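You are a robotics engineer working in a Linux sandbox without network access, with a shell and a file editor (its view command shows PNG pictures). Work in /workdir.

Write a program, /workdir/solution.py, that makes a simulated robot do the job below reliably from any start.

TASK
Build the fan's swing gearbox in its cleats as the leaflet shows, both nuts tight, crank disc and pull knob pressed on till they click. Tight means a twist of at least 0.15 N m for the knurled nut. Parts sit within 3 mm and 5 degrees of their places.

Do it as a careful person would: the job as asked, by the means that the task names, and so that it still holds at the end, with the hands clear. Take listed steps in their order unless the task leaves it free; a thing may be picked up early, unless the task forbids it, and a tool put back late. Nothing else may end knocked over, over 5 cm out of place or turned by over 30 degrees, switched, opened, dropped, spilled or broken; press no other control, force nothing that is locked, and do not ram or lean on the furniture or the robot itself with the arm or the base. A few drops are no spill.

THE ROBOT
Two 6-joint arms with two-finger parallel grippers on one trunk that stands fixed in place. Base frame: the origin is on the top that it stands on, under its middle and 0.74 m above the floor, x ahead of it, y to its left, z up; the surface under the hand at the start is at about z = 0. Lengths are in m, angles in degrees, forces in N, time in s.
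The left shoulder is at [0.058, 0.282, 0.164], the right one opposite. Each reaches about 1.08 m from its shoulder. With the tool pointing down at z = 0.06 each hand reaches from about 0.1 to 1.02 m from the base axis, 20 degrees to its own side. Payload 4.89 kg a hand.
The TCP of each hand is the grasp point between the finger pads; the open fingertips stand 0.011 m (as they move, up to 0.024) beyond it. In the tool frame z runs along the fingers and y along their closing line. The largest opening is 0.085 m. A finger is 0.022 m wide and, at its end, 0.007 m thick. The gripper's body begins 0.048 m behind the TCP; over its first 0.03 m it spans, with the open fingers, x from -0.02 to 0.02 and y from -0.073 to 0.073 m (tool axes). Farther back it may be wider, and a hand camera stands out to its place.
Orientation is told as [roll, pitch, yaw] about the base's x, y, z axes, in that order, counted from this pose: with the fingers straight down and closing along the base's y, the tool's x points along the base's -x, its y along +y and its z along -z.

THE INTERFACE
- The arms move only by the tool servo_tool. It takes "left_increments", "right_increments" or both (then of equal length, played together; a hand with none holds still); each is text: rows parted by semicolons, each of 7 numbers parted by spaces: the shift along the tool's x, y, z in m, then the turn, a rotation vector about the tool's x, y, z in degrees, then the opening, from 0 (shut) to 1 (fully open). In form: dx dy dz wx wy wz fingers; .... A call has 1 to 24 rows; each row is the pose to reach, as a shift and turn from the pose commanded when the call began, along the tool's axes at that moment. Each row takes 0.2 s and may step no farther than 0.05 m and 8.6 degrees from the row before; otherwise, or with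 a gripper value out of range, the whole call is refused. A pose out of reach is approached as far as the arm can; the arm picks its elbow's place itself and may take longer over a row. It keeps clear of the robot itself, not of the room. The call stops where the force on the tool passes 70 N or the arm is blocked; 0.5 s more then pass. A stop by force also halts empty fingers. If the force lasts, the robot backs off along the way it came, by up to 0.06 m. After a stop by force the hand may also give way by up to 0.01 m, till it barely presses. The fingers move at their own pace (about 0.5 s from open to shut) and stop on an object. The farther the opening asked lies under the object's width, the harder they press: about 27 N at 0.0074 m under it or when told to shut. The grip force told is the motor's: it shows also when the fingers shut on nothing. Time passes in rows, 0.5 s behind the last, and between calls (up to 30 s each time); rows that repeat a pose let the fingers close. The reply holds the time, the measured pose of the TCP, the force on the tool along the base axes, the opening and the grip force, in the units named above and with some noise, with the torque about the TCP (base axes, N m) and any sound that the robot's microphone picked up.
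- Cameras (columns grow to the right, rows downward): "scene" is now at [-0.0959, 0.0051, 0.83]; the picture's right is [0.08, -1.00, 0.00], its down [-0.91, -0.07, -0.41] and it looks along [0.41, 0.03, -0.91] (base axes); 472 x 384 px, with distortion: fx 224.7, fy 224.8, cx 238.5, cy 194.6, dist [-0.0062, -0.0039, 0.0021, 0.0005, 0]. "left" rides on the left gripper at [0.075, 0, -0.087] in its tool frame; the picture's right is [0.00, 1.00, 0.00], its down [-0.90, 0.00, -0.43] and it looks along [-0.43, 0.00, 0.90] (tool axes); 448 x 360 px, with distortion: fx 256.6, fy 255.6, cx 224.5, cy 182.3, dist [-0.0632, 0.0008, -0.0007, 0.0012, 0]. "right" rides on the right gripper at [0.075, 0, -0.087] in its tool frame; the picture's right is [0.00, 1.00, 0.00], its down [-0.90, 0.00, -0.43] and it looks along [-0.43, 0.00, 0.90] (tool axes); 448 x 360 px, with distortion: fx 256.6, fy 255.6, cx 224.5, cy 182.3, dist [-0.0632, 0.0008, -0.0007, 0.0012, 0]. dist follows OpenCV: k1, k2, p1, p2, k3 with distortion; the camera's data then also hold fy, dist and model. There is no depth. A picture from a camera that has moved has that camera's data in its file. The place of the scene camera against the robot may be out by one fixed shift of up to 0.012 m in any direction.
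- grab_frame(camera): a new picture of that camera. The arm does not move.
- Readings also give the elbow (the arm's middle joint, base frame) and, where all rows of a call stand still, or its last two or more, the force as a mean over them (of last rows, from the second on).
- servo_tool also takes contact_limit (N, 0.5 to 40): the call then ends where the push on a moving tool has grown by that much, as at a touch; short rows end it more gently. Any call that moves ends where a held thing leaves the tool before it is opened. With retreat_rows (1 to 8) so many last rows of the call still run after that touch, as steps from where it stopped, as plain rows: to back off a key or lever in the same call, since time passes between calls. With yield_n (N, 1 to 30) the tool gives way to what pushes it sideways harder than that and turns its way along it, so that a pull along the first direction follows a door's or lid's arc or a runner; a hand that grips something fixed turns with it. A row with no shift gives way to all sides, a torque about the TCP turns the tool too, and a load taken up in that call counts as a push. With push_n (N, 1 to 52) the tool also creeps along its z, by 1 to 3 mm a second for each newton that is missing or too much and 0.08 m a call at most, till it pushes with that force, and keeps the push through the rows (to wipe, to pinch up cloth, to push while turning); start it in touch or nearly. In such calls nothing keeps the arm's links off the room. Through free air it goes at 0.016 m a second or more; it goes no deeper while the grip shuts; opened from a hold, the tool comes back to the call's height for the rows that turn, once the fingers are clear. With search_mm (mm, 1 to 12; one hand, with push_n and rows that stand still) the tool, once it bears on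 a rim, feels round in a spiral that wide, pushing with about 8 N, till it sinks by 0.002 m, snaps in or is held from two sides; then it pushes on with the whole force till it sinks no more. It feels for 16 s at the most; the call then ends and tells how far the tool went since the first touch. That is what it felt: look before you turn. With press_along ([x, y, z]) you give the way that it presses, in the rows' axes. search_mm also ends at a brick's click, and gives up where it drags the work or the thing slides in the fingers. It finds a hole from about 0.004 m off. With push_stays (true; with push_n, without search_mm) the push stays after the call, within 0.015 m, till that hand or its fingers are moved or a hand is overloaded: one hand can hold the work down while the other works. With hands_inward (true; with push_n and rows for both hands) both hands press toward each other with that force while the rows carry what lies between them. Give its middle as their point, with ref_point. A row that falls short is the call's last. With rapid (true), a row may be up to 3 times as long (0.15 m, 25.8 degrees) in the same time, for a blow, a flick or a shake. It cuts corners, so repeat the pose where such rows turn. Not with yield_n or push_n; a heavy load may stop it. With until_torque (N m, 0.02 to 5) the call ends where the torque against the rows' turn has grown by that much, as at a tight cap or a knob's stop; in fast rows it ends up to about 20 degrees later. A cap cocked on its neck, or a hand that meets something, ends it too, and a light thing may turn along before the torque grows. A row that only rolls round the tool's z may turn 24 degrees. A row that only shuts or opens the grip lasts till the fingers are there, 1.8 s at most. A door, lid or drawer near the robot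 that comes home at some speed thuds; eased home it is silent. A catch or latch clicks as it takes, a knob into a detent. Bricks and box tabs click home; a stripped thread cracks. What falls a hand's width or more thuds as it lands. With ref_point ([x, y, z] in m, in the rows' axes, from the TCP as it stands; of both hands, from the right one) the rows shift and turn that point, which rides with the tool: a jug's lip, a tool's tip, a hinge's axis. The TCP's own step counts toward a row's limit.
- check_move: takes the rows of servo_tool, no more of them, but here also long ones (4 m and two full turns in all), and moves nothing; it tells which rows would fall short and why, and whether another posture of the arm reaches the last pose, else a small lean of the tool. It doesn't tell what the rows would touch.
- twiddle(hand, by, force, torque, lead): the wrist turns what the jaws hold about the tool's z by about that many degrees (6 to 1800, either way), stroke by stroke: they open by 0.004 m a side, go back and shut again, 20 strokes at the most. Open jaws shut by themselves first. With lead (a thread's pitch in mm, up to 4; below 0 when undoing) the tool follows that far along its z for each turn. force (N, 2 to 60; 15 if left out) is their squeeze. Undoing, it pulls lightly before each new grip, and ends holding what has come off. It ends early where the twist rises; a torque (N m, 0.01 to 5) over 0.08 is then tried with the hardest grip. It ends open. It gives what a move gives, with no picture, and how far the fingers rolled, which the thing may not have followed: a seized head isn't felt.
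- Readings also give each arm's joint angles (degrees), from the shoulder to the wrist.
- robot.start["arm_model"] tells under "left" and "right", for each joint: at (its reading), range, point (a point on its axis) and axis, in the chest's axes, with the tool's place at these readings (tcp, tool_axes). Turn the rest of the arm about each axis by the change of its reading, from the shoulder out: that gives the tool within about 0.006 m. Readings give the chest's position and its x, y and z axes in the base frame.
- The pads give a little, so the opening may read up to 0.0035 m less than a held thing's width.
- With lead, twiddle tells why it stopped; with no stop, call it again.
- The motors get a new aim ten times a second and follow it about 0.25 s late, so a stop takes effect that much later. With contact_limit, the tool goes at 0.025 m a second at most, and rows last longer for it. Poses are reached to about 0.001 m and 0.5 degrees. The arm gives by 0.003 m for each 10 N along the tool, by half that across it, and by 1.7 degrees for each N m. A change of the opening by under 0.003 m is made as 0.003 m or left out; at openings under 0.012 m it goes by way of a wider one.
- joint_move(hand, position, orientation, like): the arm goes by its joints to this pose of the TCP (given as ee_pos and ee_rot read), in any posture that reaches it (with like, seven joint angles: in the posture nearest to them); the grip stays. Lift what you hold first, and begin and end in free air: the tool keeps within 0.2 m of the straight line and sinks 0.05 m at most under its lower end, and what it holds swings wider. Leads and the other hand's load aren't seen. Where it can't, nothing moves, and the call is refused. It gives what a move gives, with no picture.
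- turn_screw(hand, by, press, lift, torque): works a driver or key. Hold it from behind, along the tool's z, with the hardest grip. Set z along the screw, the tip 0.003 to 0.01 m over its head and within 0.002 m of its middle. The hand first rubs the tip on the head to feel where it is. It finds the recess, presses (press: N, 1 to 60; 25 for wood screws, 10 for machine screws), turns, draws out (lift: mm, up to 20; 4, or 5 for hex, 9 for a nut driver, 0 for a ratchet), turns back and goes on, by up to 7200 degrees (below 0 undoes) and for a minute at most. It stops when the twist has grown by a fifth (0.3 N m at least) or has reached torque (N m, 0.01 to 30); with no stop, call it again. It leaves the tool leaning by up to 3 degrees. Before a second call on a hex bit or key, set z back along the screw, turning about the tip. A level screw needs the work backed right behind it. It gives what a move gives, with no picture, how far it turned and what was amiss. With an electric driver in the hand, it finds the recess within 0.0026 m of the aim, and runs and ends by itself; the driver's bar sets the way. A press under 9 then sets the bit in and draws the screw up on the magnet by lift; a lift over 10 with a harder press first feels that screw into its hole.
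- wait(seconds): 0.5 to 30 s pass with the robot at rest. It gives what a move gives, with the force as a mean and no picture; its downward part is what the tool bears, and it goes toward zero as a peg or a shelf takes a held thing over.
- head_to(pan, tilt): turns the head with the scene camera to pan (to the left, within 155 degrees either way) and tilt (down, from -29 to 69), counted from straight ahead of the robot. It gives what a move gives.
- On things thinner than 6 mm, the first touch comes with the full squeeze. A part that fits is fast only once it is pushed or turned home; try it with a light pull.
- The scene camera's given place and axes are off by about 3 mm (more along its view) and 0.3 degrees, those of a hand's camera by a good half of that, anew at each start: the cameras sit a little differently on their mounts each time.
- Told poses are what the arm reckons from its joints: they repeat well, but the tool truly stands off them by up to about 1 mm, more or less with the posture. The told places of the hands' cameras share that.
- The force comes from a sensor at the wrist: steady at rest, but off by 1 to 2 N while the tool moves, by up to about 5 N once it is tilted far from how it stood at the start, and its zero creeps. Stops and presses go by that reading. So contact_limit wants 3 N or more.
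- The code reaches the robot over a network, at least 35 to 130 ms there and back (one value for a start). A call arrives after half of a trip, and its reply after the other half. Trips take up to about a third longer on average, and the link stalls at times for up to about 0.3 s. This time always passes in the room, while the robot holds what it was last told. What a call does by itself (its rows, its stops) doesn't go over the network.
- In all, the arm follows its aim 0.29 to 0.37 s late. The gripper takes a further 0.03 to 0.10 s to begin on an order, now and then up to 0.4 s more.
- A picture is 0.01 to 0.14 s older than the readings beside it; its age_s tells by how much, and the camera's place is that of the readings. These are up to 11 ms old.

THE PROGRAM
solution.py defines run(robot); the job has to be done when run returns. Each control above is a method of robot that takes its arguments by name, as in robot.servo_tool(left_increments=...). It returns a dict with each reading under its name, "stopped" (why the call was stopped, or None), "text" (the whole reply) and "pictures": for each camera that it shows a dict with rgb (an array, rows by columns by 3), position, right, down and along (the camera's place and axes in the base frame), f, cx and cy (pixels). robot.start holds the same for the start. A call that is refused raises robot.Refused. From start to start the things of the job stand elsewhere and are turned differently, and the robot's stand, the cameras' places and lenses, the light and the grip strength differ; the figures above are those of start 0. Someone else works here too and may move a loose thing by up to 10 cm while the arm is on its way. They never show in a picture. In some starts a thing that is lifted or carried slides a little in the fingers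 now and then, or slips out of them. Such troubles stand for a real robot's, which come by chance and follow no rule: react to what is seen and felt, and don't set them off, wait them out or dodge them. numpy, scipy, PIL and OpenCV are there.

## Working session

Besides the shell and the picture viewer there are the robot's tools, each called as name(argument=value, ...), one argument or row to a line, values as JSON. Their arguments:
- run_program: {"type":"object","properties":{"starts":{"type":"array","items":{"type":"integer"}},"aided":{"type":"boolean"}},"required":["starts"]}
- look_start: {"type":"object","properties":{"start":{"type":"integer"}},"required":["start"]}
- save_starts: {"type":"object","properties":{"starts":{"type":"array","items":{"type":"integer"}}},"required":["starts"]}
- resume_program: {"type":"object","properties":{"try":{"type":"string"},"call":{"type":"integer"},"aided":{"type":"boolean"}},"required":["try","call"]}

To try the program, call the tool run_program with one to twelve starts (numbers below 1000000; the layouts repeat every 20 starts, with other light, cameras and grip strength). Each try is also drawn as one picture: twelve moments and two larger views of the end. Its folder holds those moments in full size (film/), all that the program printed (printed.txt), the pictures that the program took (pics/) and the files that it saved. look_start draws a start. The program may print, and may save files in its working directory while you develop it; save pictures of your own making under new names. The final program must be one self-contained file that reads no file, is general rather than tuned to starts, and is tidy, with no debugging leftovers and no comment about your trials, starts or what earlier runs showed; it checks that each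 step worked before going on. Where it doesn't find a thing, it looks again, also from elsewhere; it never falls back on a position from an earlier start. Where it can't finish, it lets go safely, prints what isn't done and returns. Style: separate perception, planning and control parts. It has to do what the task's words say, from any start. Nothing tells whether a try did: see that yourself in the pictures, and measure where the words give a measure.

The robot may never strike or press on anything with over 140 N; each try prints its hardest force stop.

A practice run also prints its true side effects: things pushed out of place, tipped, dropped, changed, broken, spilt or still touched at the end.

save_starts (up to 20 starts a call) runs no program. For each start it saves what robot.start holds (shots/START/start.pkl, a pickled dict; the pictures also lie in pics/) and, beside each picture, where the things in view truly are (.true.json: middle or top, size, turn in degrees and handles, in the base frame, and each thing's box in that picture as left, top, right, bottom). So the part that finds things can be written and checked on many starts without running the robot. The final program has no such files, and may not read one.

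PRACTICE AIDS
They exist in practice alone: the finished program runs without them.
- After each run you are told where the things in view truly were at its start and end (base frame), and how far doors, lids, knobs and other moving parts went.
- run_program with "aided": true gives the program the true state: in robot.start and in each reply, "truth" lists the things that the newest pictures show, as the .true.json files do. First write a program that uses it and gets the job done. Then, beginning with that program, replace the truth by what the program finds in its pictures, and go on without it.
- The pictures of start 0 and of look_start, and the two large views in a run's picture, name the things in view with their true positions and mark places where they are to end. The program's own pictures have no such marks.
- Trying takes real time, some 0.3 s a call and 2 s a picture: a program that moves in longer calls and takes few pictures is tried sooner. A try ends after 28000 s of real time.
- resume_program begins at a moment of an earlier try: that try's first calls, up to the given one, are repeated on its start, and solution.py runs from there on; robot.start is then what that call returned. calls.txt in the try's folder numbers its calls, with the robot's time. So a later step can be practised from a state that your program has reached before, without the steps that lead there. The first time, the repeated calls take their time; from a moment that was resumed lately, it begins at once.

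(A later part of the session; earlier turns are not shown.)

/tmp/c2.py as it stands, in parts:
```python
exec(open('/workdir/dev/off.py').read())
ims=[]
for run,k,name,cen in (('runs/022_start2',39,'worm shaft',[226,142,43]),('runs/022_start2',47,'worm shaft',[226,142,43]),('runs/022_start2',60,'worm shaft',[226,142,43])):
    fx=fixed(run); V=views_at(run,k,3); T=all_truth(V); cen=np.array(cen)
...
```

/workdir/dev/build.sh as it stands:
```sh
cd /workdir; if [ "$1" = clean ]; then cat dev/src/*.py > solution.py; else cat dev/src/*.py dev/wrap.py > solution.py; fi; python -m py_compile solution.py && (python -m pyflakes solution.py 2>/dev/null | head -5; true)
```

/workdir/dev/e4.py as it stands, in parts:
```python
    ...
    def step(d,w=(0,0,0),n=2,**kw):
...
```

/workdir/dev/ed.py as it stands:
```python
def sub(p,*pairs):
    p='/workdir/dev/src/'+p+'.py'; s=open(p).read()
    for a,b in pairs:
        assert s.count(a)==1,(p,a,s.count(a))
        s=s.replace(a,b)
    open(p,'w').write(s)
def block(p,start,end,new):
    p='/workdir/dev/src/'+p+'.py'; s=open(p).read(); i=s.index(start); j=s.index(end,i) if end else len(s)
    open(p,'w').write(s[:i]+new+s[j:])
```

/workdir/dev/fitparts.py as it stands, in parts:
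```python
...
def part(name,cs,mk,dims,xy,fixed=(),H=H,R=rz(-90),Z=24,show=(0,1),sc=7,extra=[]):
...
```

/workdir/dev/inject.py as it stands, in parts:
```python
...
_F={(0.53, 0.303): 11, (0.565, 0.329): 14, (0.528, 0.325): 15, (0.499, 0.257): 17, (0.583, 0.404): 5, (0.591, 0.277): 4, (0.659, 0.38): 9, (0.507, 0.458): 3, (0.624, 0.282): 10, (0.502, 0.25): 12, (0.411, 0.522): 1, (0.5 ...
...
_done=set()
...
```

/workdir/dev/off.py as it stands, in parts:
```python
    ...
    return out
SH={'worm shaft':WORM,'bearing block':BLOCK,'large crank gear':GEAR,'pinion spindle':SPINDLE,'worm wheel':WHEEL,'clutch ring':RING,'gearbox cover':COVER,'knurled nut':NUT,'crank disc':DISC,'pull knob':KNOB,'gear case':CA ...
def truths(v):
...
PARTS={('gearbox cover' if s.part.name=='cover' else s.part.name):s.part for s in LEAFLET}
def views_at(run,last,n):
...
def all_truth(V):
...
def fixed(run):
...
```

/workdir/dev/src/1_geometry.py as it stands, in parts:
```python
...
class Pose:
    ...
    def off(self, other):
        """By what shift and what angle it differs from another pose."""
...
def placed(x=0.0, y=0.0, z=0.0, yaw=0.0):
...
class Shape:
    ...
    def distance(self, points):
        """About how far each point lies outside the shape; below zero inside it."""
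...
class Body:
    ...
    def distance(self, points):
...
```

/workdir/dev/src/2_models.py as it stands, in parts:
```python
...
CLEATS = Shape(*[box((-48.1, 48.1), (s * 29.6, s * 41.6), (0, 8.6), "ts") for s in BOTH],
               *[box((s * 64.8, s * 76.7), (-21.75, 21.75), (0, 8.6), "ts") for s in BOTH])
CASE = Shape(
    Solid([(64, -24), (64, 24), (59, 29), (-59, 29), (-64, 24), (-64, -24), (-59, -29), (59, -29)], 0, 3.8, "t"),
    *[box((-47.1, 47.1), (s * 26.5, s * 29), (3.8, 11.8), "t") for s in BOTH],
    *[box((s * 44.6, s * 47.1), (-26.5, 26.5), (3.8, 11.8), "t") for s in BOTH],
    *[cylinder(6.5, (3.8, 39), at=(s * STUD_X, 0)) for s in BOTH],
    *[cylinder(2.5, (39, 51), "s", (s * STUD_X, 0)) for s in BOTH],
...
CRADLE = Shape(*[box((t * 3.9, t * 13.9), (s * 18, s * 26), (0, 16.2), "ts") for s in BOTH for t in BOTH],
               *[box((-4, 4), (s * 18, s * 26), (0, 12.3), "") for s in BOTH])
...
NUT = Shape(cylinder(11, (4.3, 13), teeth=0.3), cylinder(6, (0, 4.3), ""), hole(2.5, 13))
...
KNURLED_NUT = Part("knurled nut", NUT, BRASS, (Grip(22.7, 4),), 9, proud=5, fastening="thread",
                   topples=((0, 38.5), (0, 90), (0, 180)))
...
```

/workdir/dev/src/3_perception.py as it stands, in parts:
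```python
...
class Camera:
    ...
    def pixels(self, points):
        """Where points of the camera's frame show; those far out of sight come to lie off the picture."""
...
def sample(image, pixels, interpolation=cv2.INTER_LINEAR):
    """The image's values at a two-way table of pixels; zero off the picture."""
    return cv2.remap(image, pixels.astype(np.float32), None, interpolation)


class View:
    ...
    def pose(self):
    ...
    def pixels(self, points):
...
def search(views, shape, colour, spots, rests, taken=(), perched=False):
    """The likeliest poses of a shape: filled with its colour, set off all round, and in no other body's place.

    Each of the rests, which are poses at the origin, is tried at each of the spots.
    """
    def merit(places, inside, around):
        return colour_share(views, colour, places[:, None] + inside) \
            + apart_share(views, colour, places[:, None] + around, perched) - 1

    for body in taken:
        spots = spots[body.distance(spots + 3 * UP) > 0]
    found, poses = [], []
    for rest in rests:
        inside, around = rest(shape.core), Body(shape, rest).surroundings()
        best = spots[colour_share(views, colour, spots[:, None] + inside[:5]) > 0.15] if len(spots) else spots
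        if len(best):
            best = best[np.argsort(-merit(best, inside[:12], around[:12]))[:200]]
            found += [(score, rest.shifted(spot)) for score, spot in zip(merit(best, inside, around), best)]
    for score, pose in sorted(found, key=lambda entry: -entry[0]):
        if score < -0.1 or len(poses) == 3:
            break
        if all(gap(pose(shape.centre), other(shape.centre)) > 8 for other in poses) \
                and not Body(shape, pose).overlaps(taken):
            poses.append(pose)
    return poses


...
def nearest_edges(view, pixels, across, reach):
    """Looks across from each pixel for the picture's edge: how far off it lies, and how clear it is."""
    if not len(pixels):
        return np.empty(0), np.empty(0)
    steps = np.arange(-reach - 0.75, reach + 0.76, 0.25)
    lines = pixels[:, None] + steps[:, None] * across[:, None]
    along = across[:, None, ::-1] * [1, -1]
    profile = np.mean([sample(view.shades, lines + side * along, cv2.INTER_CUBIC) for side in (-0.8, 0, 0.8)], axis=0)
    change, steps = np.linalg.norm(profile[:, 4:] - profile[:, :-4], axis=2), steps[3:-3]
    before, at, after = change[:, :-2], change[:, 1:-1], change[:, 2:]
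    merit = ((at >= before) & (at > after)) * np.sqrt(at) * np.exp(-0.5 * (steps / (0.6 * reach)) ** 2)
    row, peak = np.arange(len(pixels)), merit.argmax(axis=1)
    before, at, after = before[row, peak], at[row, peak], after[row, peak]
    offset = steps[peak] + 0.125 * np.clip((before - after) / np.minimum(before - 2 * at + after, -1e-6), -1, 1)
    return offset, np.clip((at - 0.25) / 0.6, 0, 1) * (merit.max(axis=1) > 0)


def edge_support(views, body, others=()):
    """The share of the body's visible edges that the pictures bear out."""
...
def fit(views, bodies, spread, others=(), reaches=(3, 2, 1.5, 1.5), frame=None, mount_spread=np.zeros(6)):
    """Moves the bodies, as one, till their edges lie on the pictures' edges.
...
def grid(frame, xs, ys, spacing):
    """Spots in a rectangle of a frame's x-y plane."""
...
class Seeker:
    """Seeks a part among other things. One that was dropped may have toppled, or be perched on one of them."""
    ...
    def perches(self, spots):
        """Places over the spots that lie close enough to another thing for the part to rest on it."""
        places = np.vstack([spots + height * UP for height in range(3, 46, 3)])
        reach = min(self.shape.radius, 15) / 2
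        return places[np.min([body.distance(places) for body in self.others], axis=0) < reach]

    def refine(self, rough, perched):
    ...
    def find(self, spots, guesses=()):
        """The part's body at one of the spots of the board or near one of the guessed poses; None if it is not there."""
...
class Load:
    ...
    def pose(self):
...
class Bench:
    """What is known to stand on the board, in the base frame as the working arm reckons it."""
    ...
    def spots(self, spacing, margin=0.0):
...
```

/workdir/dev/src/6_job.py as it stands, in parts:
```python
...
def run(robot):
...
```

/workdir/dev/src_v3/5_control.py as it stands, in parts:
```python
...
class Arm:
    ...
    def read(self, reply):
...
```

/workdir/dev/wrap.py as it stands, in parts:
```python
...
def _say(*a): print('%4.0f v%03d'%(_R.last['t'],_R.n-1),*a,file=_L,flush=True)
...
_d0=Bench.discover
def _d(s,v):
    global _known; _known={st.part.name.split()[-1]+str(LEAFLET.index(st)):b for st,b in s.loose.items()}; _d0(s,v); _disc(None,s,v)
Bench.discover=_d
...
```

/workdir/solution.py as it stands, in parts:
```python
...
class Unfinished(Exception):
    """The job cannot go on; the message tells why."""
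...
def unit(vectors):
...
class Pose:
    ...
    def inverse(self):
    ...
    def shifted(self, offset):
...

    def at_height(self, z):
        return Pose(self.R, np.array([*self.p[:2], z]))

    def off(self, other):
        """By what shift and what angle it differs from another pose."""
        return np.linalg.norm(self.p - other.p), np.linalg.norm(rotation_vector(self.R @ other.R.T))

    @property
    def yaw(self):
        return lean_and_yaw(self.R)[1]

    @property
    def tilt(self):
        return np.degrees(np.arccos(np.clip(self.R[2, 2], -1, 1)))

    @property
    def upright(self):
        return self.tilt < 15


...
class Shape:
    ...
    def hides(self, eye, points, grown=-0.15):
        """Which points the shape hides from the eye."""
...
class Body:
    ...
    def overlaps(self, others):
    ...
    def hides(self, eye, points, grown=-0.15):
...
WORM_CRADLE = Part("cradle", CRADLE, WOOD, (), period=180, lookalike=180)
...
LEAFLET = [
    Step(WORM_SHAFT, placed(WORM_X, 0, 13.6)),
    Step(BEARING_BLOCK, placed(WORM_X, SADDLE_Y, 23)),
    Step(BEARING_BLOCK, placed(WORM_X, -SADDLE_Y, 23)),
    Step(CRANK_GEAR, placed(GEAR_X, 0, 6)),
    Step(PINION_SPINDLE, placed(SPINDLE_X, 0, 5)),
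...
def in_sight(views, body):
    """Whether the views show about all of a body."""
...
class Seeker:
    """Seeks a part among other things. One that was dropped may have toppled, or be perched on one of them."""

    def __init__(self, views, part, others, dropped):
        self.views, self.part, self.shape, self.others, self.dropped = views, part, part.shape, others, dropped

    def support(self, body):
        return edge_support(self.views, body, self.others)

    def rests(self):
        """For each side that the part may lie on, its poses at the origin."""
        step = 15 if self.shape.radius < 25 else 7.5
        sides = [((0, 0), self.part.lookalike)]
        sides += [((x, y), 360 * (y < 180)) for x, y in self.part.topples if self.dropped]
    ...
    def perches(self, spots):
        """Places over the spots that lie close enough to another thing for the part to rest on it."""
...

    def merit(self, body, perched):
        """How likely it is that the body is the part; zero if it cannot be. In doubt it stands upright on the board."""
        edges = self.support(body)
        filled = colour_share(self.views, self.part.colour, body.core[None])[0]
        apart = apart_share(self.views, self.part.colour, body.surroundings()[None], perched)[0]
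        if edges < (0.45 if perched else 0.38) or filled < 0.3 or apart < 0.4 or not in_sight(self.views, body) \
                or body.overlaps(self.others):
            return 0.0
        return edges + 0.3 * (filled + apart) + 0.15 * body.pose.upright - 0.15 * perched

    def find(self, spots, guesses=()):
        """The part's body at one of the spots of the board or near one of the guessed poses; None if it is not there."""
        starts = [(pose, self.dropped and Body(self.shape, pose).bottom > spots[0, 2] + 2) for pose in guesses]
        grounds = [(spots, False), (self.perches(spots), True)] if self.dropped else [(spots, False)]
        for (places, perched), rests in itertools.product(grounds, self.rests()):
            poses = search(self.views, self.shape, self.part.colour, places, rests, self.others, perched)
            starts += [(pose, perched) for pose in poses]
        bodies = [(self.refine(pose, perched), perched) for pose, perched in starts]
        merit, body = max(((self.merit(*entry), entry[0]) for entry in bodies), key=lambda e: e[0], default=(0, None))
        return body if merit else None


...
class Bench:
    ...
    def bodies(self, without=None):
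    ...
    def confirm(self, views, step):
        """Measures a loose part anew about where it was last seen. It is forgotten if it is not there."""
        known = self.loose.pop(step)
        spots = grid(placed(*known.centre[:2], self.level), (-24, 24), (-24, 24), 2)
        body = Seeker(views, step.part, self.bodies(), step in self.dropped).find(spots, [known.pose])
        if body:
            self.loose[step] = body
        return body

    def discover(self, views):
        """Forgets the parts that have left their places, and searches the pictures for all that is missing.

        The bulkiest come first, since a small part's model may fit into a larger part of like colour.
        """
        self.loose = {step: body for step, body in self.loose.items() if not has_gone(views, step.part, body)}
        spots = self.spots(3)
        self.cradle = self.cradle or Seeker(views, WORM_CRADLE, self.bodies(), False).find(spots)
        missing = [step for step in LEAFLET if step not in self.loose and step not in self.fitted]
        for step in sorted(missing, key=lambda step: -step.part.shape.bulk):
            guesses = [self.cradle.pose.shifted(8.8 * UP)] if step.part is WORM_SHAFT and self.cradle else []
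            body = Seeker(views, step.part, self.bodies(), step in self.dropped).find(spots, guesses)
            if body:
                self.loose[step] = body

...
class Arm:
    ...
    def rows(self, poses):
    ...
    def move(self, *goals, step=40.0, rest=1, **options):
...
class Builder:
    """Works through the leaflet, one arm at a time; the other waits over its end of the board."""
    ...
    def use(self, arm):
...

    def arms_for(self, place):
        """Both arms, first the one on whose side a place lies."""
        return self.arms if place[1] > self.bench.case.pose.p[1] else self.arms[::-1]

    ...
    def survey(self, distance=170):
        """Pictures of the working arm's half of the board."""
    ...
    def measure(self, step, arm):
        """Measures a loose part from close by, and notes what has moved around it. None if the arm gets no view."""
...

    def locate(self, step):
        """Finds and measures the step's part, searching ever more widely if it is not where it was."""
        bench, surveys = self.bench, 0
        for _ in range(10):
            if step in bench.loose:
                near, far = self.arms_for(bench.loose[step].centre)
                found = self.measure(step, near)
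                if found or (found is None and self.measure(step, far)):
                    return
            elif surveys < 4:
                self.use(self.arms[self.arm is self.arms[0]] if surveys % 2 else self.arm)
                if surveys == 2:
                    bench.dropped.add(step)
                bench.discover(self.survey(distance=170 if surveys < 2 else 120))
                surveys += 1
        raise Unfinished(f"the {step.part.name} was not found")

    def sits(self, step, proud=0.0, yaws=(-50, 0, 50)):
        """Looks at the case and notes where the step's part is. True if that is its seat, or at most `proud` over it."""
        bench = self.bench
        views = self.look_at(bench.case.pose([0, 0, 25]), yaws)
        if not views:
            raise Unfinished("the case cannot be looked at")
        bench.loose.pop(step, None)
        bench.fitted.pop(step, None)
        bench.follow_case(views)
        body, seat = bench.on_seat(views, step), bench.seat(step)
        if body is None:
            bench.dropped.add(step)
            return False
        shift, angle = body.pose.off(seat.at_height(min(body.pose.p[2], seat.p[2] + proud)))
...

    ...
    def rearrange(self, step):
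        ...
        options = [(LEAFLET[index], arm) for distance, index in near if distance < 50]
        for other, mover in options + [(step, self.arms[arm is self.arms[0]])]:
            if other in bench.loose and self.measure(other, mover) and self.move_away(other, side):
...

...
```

View /tmp/a.png

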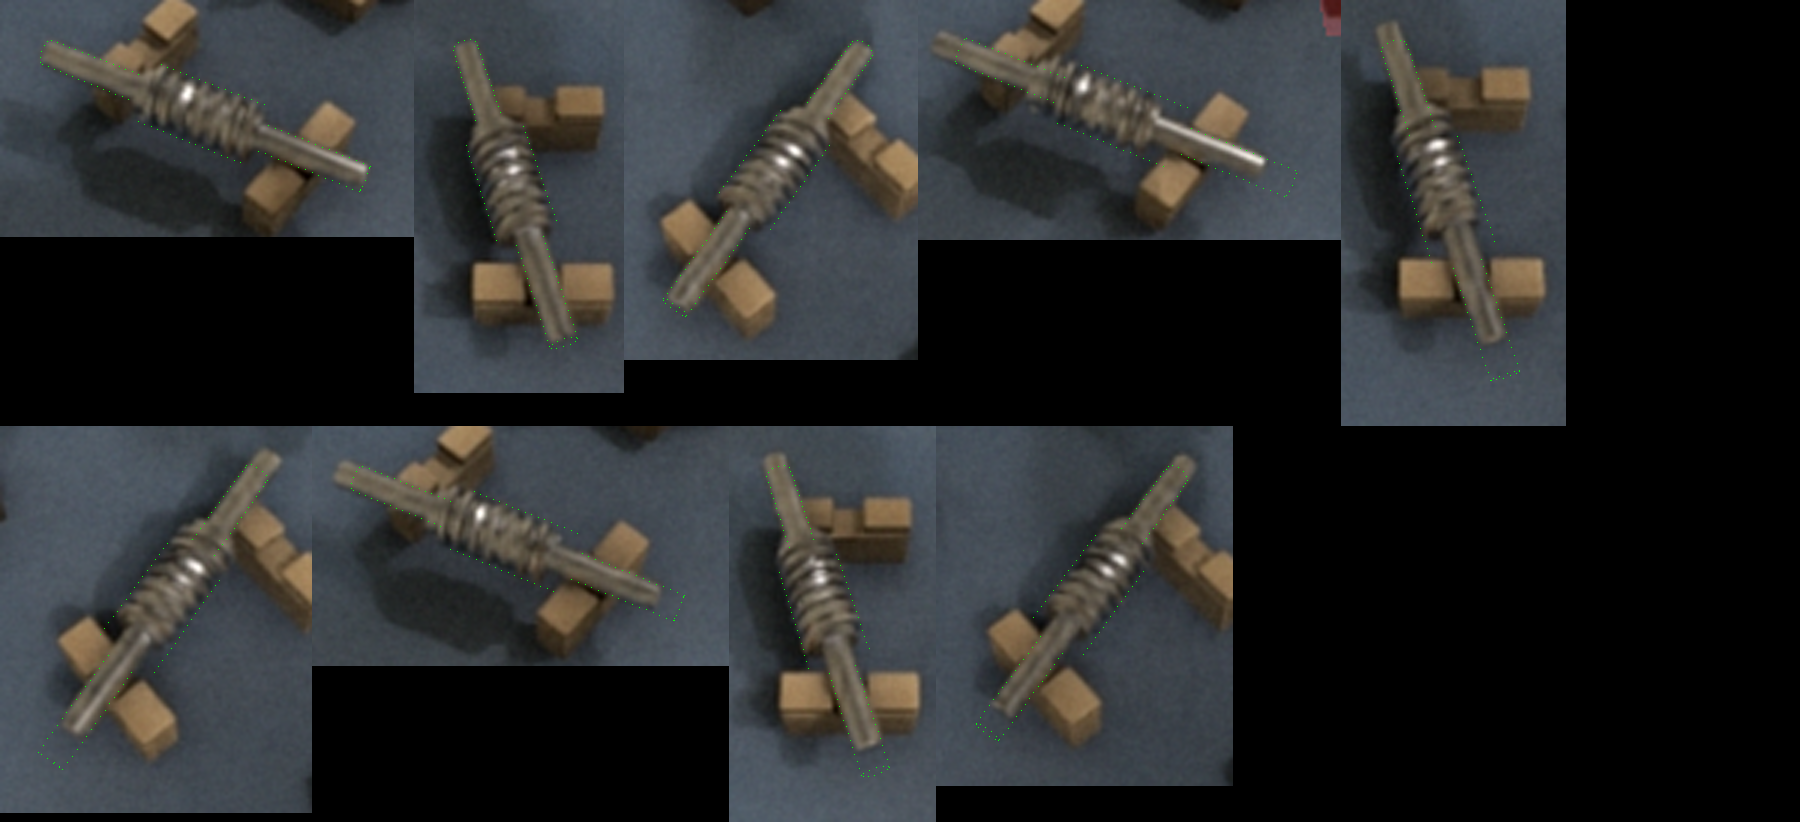

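```bash
cd /workdir; python - <<'E'
exec(open('/workdir/dev/ed.py').read())
sub('3_perception',('''        reach = min(self.shape.radius, 15) / 2
        return places[np.min([body.distance(places) for body in self.others], axis=0) < reach]
''','''        return places[np.min([body.distance(places) for body in self.others], axis=0) < 0.6 * self.shape.radius]
'''))
E
python /tmp/c2.py | grep ^True | awk '$0!~/m0.00/'; cat > /tmp/c6.py <<'E'
exec(open('/workdir/dev/off.py').read())
import time
for run,k,name in(('runs/022_start2',36,'worm shaft'),('runs/022_start8',167,'knurled nut'),('runs/022_start8',140,'gearbox cover'),('runs/022_start5',123+4,'pinion spindle')):
    fx=fixed(run); V=views_at(run,k,5); T=all_truth(V)
    others=[Body(CLEATS,fx),Body(CRADLE,fx@placed(-120,-15,0))]+[b for n,b in T if n!=name or (name=='knurled nut' and b.pose.p[0]<230)]
    t=time.time(); b=Seeker(V,PARTS[name],others,True).find(Bench(fx).spots(3)); print(name,b and (b.centre,round(b.pose.tilt),round(edge_support(V,b,others),2)),[c.pose.p for n,c in T if n==name],'%.1fs'%(time.time()-t))
    # absent part: nothing must be found
    for nm in('worm shaft','bearing block','pinion spindle','knurled nut','pull knob','crank disc'):
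        b=Seeker(V,PARTS[nm],[Body(CLEATS,fx),Body(CRADLE,fx@placed(-120,-15,0))]+[b for n,b in T],True).find(Bench(fx).spots(3))
        if b and run[-1]=='8': print('   false',nm,b.centre,round(b.pose.tilt),round(edge_support(V,b,others),2))
E
python /tmp/c6.py; python /tmp/s1.py 2>&1 | tail -15
```

```text
True [223.  139.   39.4] 112 -> [226.45 141.21  43.33] yaw 107 tilt 2 e0.69 m1.13 c0.58 a0.90 True False
True [225.  139.   36.4] 112 -> [226.56 141.44  43.62] yaw 107 tilt 2 e0.65 m1.09 c0.58 a0.89 True False
True [225.  139.   36.4] 112 -> [226.48 141.21  43.34] yaw 107 tilt 2 e0.71 m1.16 c0.61 a0.90 True False
worm shaft        present 12 e 0.65-0.76 c 0.55-0.77 shift 0.1-0.9 ang 0.1-1.0
bearing block     present 12 e 0.62-0.78 c 0.77-0.82 shift 0.2-0.7 ang 0.1-1.4
bearing block     present 12 e 0.60-0.76 c 0.72-0.83 shift 0.3-0.8 ang 0.2-1.3
large crank gear  present 12 e 0.65-0.77 c 0.87-0.94 shift 0.2-0.7 ang 0.0-0.4
pinion spindle    present 12 e 0.66-0.76 c 0.67-0.81 shift 0.1-1.3 ang 0.2-1.1
worm wheel        present 12 e 0.53-0.76 c 0.67-0.73 shift 0.2-0.6 ang 0.3-0.9
clutch ring       present 12 e 0.45-0.76 c 0.61-0.70 shift 0.1-0.6 ang 0.2-0.8
cover             present 12 e 0.68-0.78 c 0.60-0.76 shift 0.6-1.0 ang 0.1-0.5
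knurled nut       present 12 e 0.75-0.82 c 0.62-0.86 shift 0.3-0.8 ang 0.4-0.9
knurled nut       present 12 e 0.68-0.79 c 0.55-0.72 shift 0.2-0.8 ang 0.1-1.4
crank disc        present 12 e 0.62-0.79 c 0.50-0.79 shift 0.3-0.9 ang 1.4-2.7
pull knob         present 12 e 0.62-0.75 c 0.55-0.73 shift 0.4-1.0 ang 0.4-0.7Traceback (most recent call last):
  File "/tmp/c6.py", line 6, in <module>
    t=time.time(); b=Seeker(V,PARTS[name],others,True).find(Bench(fx).spots(3)); print(name,b and (b.centre,round(b.pose.tilt),round(edge_support(V,b,others),2)),[c.pose.p for n,c in T if n==name],'%.1fs'%(time.time()-t))
                     ~~~~~~~~~~~~~~~~~~~~~~~~~~~~~~~~~~~~~~^^^^^^^^^^^^^^^^^^^^
  File "src", line 771, in find
  File "src", line 572, in search
  File "src", line 537, in colour_share
  File "src", line 537, in <genexpr>
  File "src", line 485, in sample
cv2.error: OpenCV(4.12.0) /io/opencv/modules/imgproc/src/imgwarp.cpp:1713: error: (-215:Assertion failed) dst.cols < SHRT_MAX && dst.rows < SHRT_MAX && src.cols < SHRT_MAX && src.rows < SHRT_MAX in function 'remap'
```

```bash
cd /workdir; python - <<'E'
exec(open('/workdir/dev/ed.py').read())
sub('3_perception',('''    return cv2.remap(image, pixels.astype(np.float32), None, interpolation)
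''','''    if not pixels.size:
        return np.zeros(pixels.shape[:2] + image.shape[2:], np.float32)
    return np.concatenate([cv2.remap(image, pixels[first:first + 30000].astype(np.float32), None, interpolation)
                           for first in range(0, len(pixels), 30000)])
'''),(''' > 0.15] if len(spots) else spots
''',''' > 0.15]
'''),('''    if not len(pixels):
        return np.empty(0), np.empty(0)
''',''))
E
python /tmp/c6.py; python - <<'E'
exec(open('/workdir/dev/off.py').read())
V=views_at('runs/022_start2',36,1); print(nearest_edges(V[0],np.empty((0,2)),np.empty((0,2)),2.0)); b=Body(NUT,placed(3000,0,0)); print(edge_support(V,b)); fit(V,[b],(1,1,1,1,1,1)); print(b.pose.p,Seeker(V,KNURLED_NUT,[Body(CASE,placed())],True).find(grid(placed(3000),(0,5),(0,5),2),[b.pose]))
E
```

```text
worm shaft (array([226.37, 140.73,  41.7 ]), 7, np.float64(0.59)) [array([226., 142.,  33.])] 15.7s
knurled nut (array([ 260.89, -273.59,   30.71]), 180, np.float64(0.78)) [array([ 207., -285.,   24.]), array([ 261., -274.,   24.])] 16.3s
   false worm shaft [251.63 -85.81  20.49] 7 0.62
   false bearing block [278.48  -9.98  35.78] 11 0.52
gearbox cover (array([ 303.85, -159.65,   39.46]), 0, np.float64(0.56)) [array([ 304., -160.,   24.])] 42.0s
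   false bearing block [224.37 -12.51  76.79] 96 0.81
   false pinion spindle [264.91 -55.74  35.91] 92 0.56
   false crank disc [243.17   2.32  58.34] 4 0.49
pinion spindle (array([256.87, 165.19,  49.88]), 0, np.float64(0.66)) [array([256., 165.,  24.])] 14.4s
(array([], dtype=float64), array([], dtype=float32))
0.0
[3000.    0.    0.] None
```

```bash
cd /workdir; python - <<'E'
exec(open('/workdir/dev/ed.py').read())
sub('3_perception',('''    """Seeks a part among other things. One that was dropped may have toppled, or be perched on one of them."""

    def __init__(self, views, part, others, dropped):
        self.views, self.part, self.shape, self.others, self.dropped = views, part, part.shape, others, dropped
''','''    """Seeks a part on the bench. One that was dropped may have toppled, or be perched on another thing."""

    def __init__(self, views, part, bench, dropped=False):
        self.views, self.part, self.shape, self.dropped = views, part, part.shape, dropped
        self.others, self.level = bench.bodies(), bench.level
'''),('''        if edges < (0.45 if perched else 0.38) or filled < 0.3 or apart < 0.4 or not in_sight(self.views, body) \\
                or body.overlaps(self.others):
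            return 0.0
''','''        if edges < 0.38 or filled < 0.3 or apart < 0.4 or not in_sight(self.views, body) or body.overlaps(self.others):
            return 0.0
        if perched and (edges < 0.5 or body.bottom < self.level - 1.5 or self.hidden_share(body) > 0.3):
            return 0.0
'''),('''    def merit(self, body, perched):''','''    def hidden_share(self, body):
        return np.mean([np.any([other.hides(view.pose.p, body.core) for other in self.others], axis=0)
                        for view in self.views])

    def merit(self, body, perched):'''),
('''    def find(self, spots, guesses=()):
        """The part's body at one of the spots of the board or near one of the guessed poses; None if it is not there."""
        starts = [(pose, self.dropped and Body(self.shape, pose).bottom > spots[0, 2] + 2) for pose in guesses]
        grounds = [(spots, False), (self.perches(spots), True)] if self.dropped else [(spots, False)]
''','''    def find(self, spots, guesses=(), perches=False):
        """The part's body near one of the guessed poses, at one of the spots or, if asked, perched there; or None."""
        starts = [(pose, perches and Body(self.shape, pose).bottom > self.level + 2) for pose in guesses]
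        grounds = [(spots, False), (self.perches(spots), True)] if perches else [(spots, False)]
'''),
('''        body = Seeker(views, step.part, self.bodies(), step in self.dropped).find(spots, [known.pose])''','''        body = Seeker(views, step.part, self, step in self.dropped).find(spots, [known.pose], step in self.dropped)'''),
('Seeker(views, WORM_CRADLE, self.bodies(), False)','Seeker(views, WORM_CRADLE, self)'),
('body = Seeker(views, step.part, self.bodies(), step in self.dropped).find(spots, guesses)','body = Seeker(views, step.part, self, step in self.dropped).find(spots, guesses, step is lost)'),
('def discover(self, views):','def discover(self, views, lost=None):'),
('''        The bulkiest come first, since a small part's model may fit into a larger part of like colour.
''','''        The bulkiest come first, since a small part's model may fit into a larger part of like colour. The part of the
        step that is `lost` is sought on top of the other things too.
'''))
block('6_job','    def locate(self, step):','    def sits(','''    def locate(self, step):
        """Finds and measures the step's part, searching ever more closely if it is not where it was."""
        bench, surveys = self.bench, 0
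        for _ in range(14):
            if step in bench.loose:
                near, far = self.arms_for(bench.loose[step].centre)
                found = self.measure(step, near)
                if found or (found is None and self.measure(step, far)):
                    return
            elif surveys < 6:
                if surveys % 2:
                    self.use(self.other_arm)
                if surveys == 2:
                    bench.dropped.add(step)
                bench.discover(self.survey((170, 140, 115)[surveys // 2]), step if surveys >= 2 else None)
                surveys += 1
        raise Unfinished(f"the {step.part.name} was not found")

''')
sub('6_job',('''    def arms_for(self, place):''','''    @property
    def other_arm(self):
        return self.arms[self.arm is self.arms[0]]

    def arms_for(self, place):'''),('[(step, self.arms[arm is self.arms[0]])]','[(step, self.other_arm)]'))
t=open('/workdir/dev/wrap.py').read()
t=t.replace('def _d(s,v):','def _d(s,v,lost=None):').replace('_d0(s,v);','_d0(s,v,lost);')
open('/workdir/dev/wrap.py','w').write(t)
t=open('/workdir/dev/inject.py').read()
i=t.index('_PLAN=')
t=t[:i]+'''_done=set(); _rng=np.random.default_rng()
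_lower=Builder.lower
def _inj(s,st,goal):
    k=_F.get(tuple(round(float(x),3) for x in _R.start['left_ee_pos'][:2]),0); i=LEAFLET.index(st)
    if i not in _done and (i%3==k%3 or (i==0 and k%2)):
        _done.add(i); a=s.arm; here=a.aim; there=goal@s.held.pose.inverse()
        z=s.floor-(here@s.held.pose).p[2]+here.p[2]; d=(there.p-here.p)*[1,1,0]; far=_rng.uniform(10,min(90,np.linalg.norm(d))); u=unit(d)
        top=here.at_height(z); a.move(top); w=a.width
        poses=[top.shifted(u*x) for x in np.arange(1,5)*max(far/2,1)]; rows=a.rows(poses); key=list(rows)[0]; R=rows[key].split(';')
        R=[R[0]]+[r.rsplit(' ',1)[0]+' %.3f'%min(1,(w+12)/85) for r in R[1:]]
        a.read(a.robot.servo_tool(**{key:';'.join(R)})); a.aim=a.pose; a.opening=min(85,w+12)
        _say('INJECTED',st.part.name,'%.0f'%far)
    return _lower(s,st,goal)
Builder.lower=_inj
'''
open('/workdir/dev/inject.py','w').write(t)
E
sed -i 's/Seeker(V,PARTS\[name\],others,True).find(Bench(fx).spots(3))/Seeker(V,PARTS[name],mk(fx,others),True).find(Bench(fx).spots(3),(),True)/; s/Seeker(V,PARTS\[nm\],\(.*\),True).find(Bench(fx).spots(3))/Seeker(V,PARTS[nm],mk(fx,\1),True).find(Bench(fx).spots(3),(),True)/' /tmp/c6.py; cat >> dev/off.py <<'E'
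def mk(fx,others):
    b=Bench(fx); b.bodies=lambda without=None:others; return b
E
python /tmp/c6.py; sh dev/build.sh && cat dev/inject.py >> solution.py; python -m py_compile solution.py
```

```text
worm shaft (array([226.37, 140.73,  41.7 ]), 7, np.float64(0.59)) [array([226., 142.,  33.])] 14.0s
knurled nut (array([ 260.89, -273.59,   30.71]), 180, np.float64(0.78)) [array([ 207., -285.,   24.]), array([ 261., -274.,   24.])] 15.6s
   false bearing block [278.48  -9.98  35.78] 11 0.52
gearbox cover (array([ 303.85, -159.65,   39.46]), 0, np.float64(0.56)) [array([ 304., -160.,   24.])] 48.9s
   false bearing block [224.37 -12.51  76.79] 96 0.81
   false pinion spindle [264.91 -55.74  35.91] 92 0.56
   false crank disc [240.17   2.6   54.28] 24 0.5
pinion spindle (array([256.87, 165.19,  49.88]), 0, np.float64(0.66)) [array([256., 165.,  24.])] 19.0s
```

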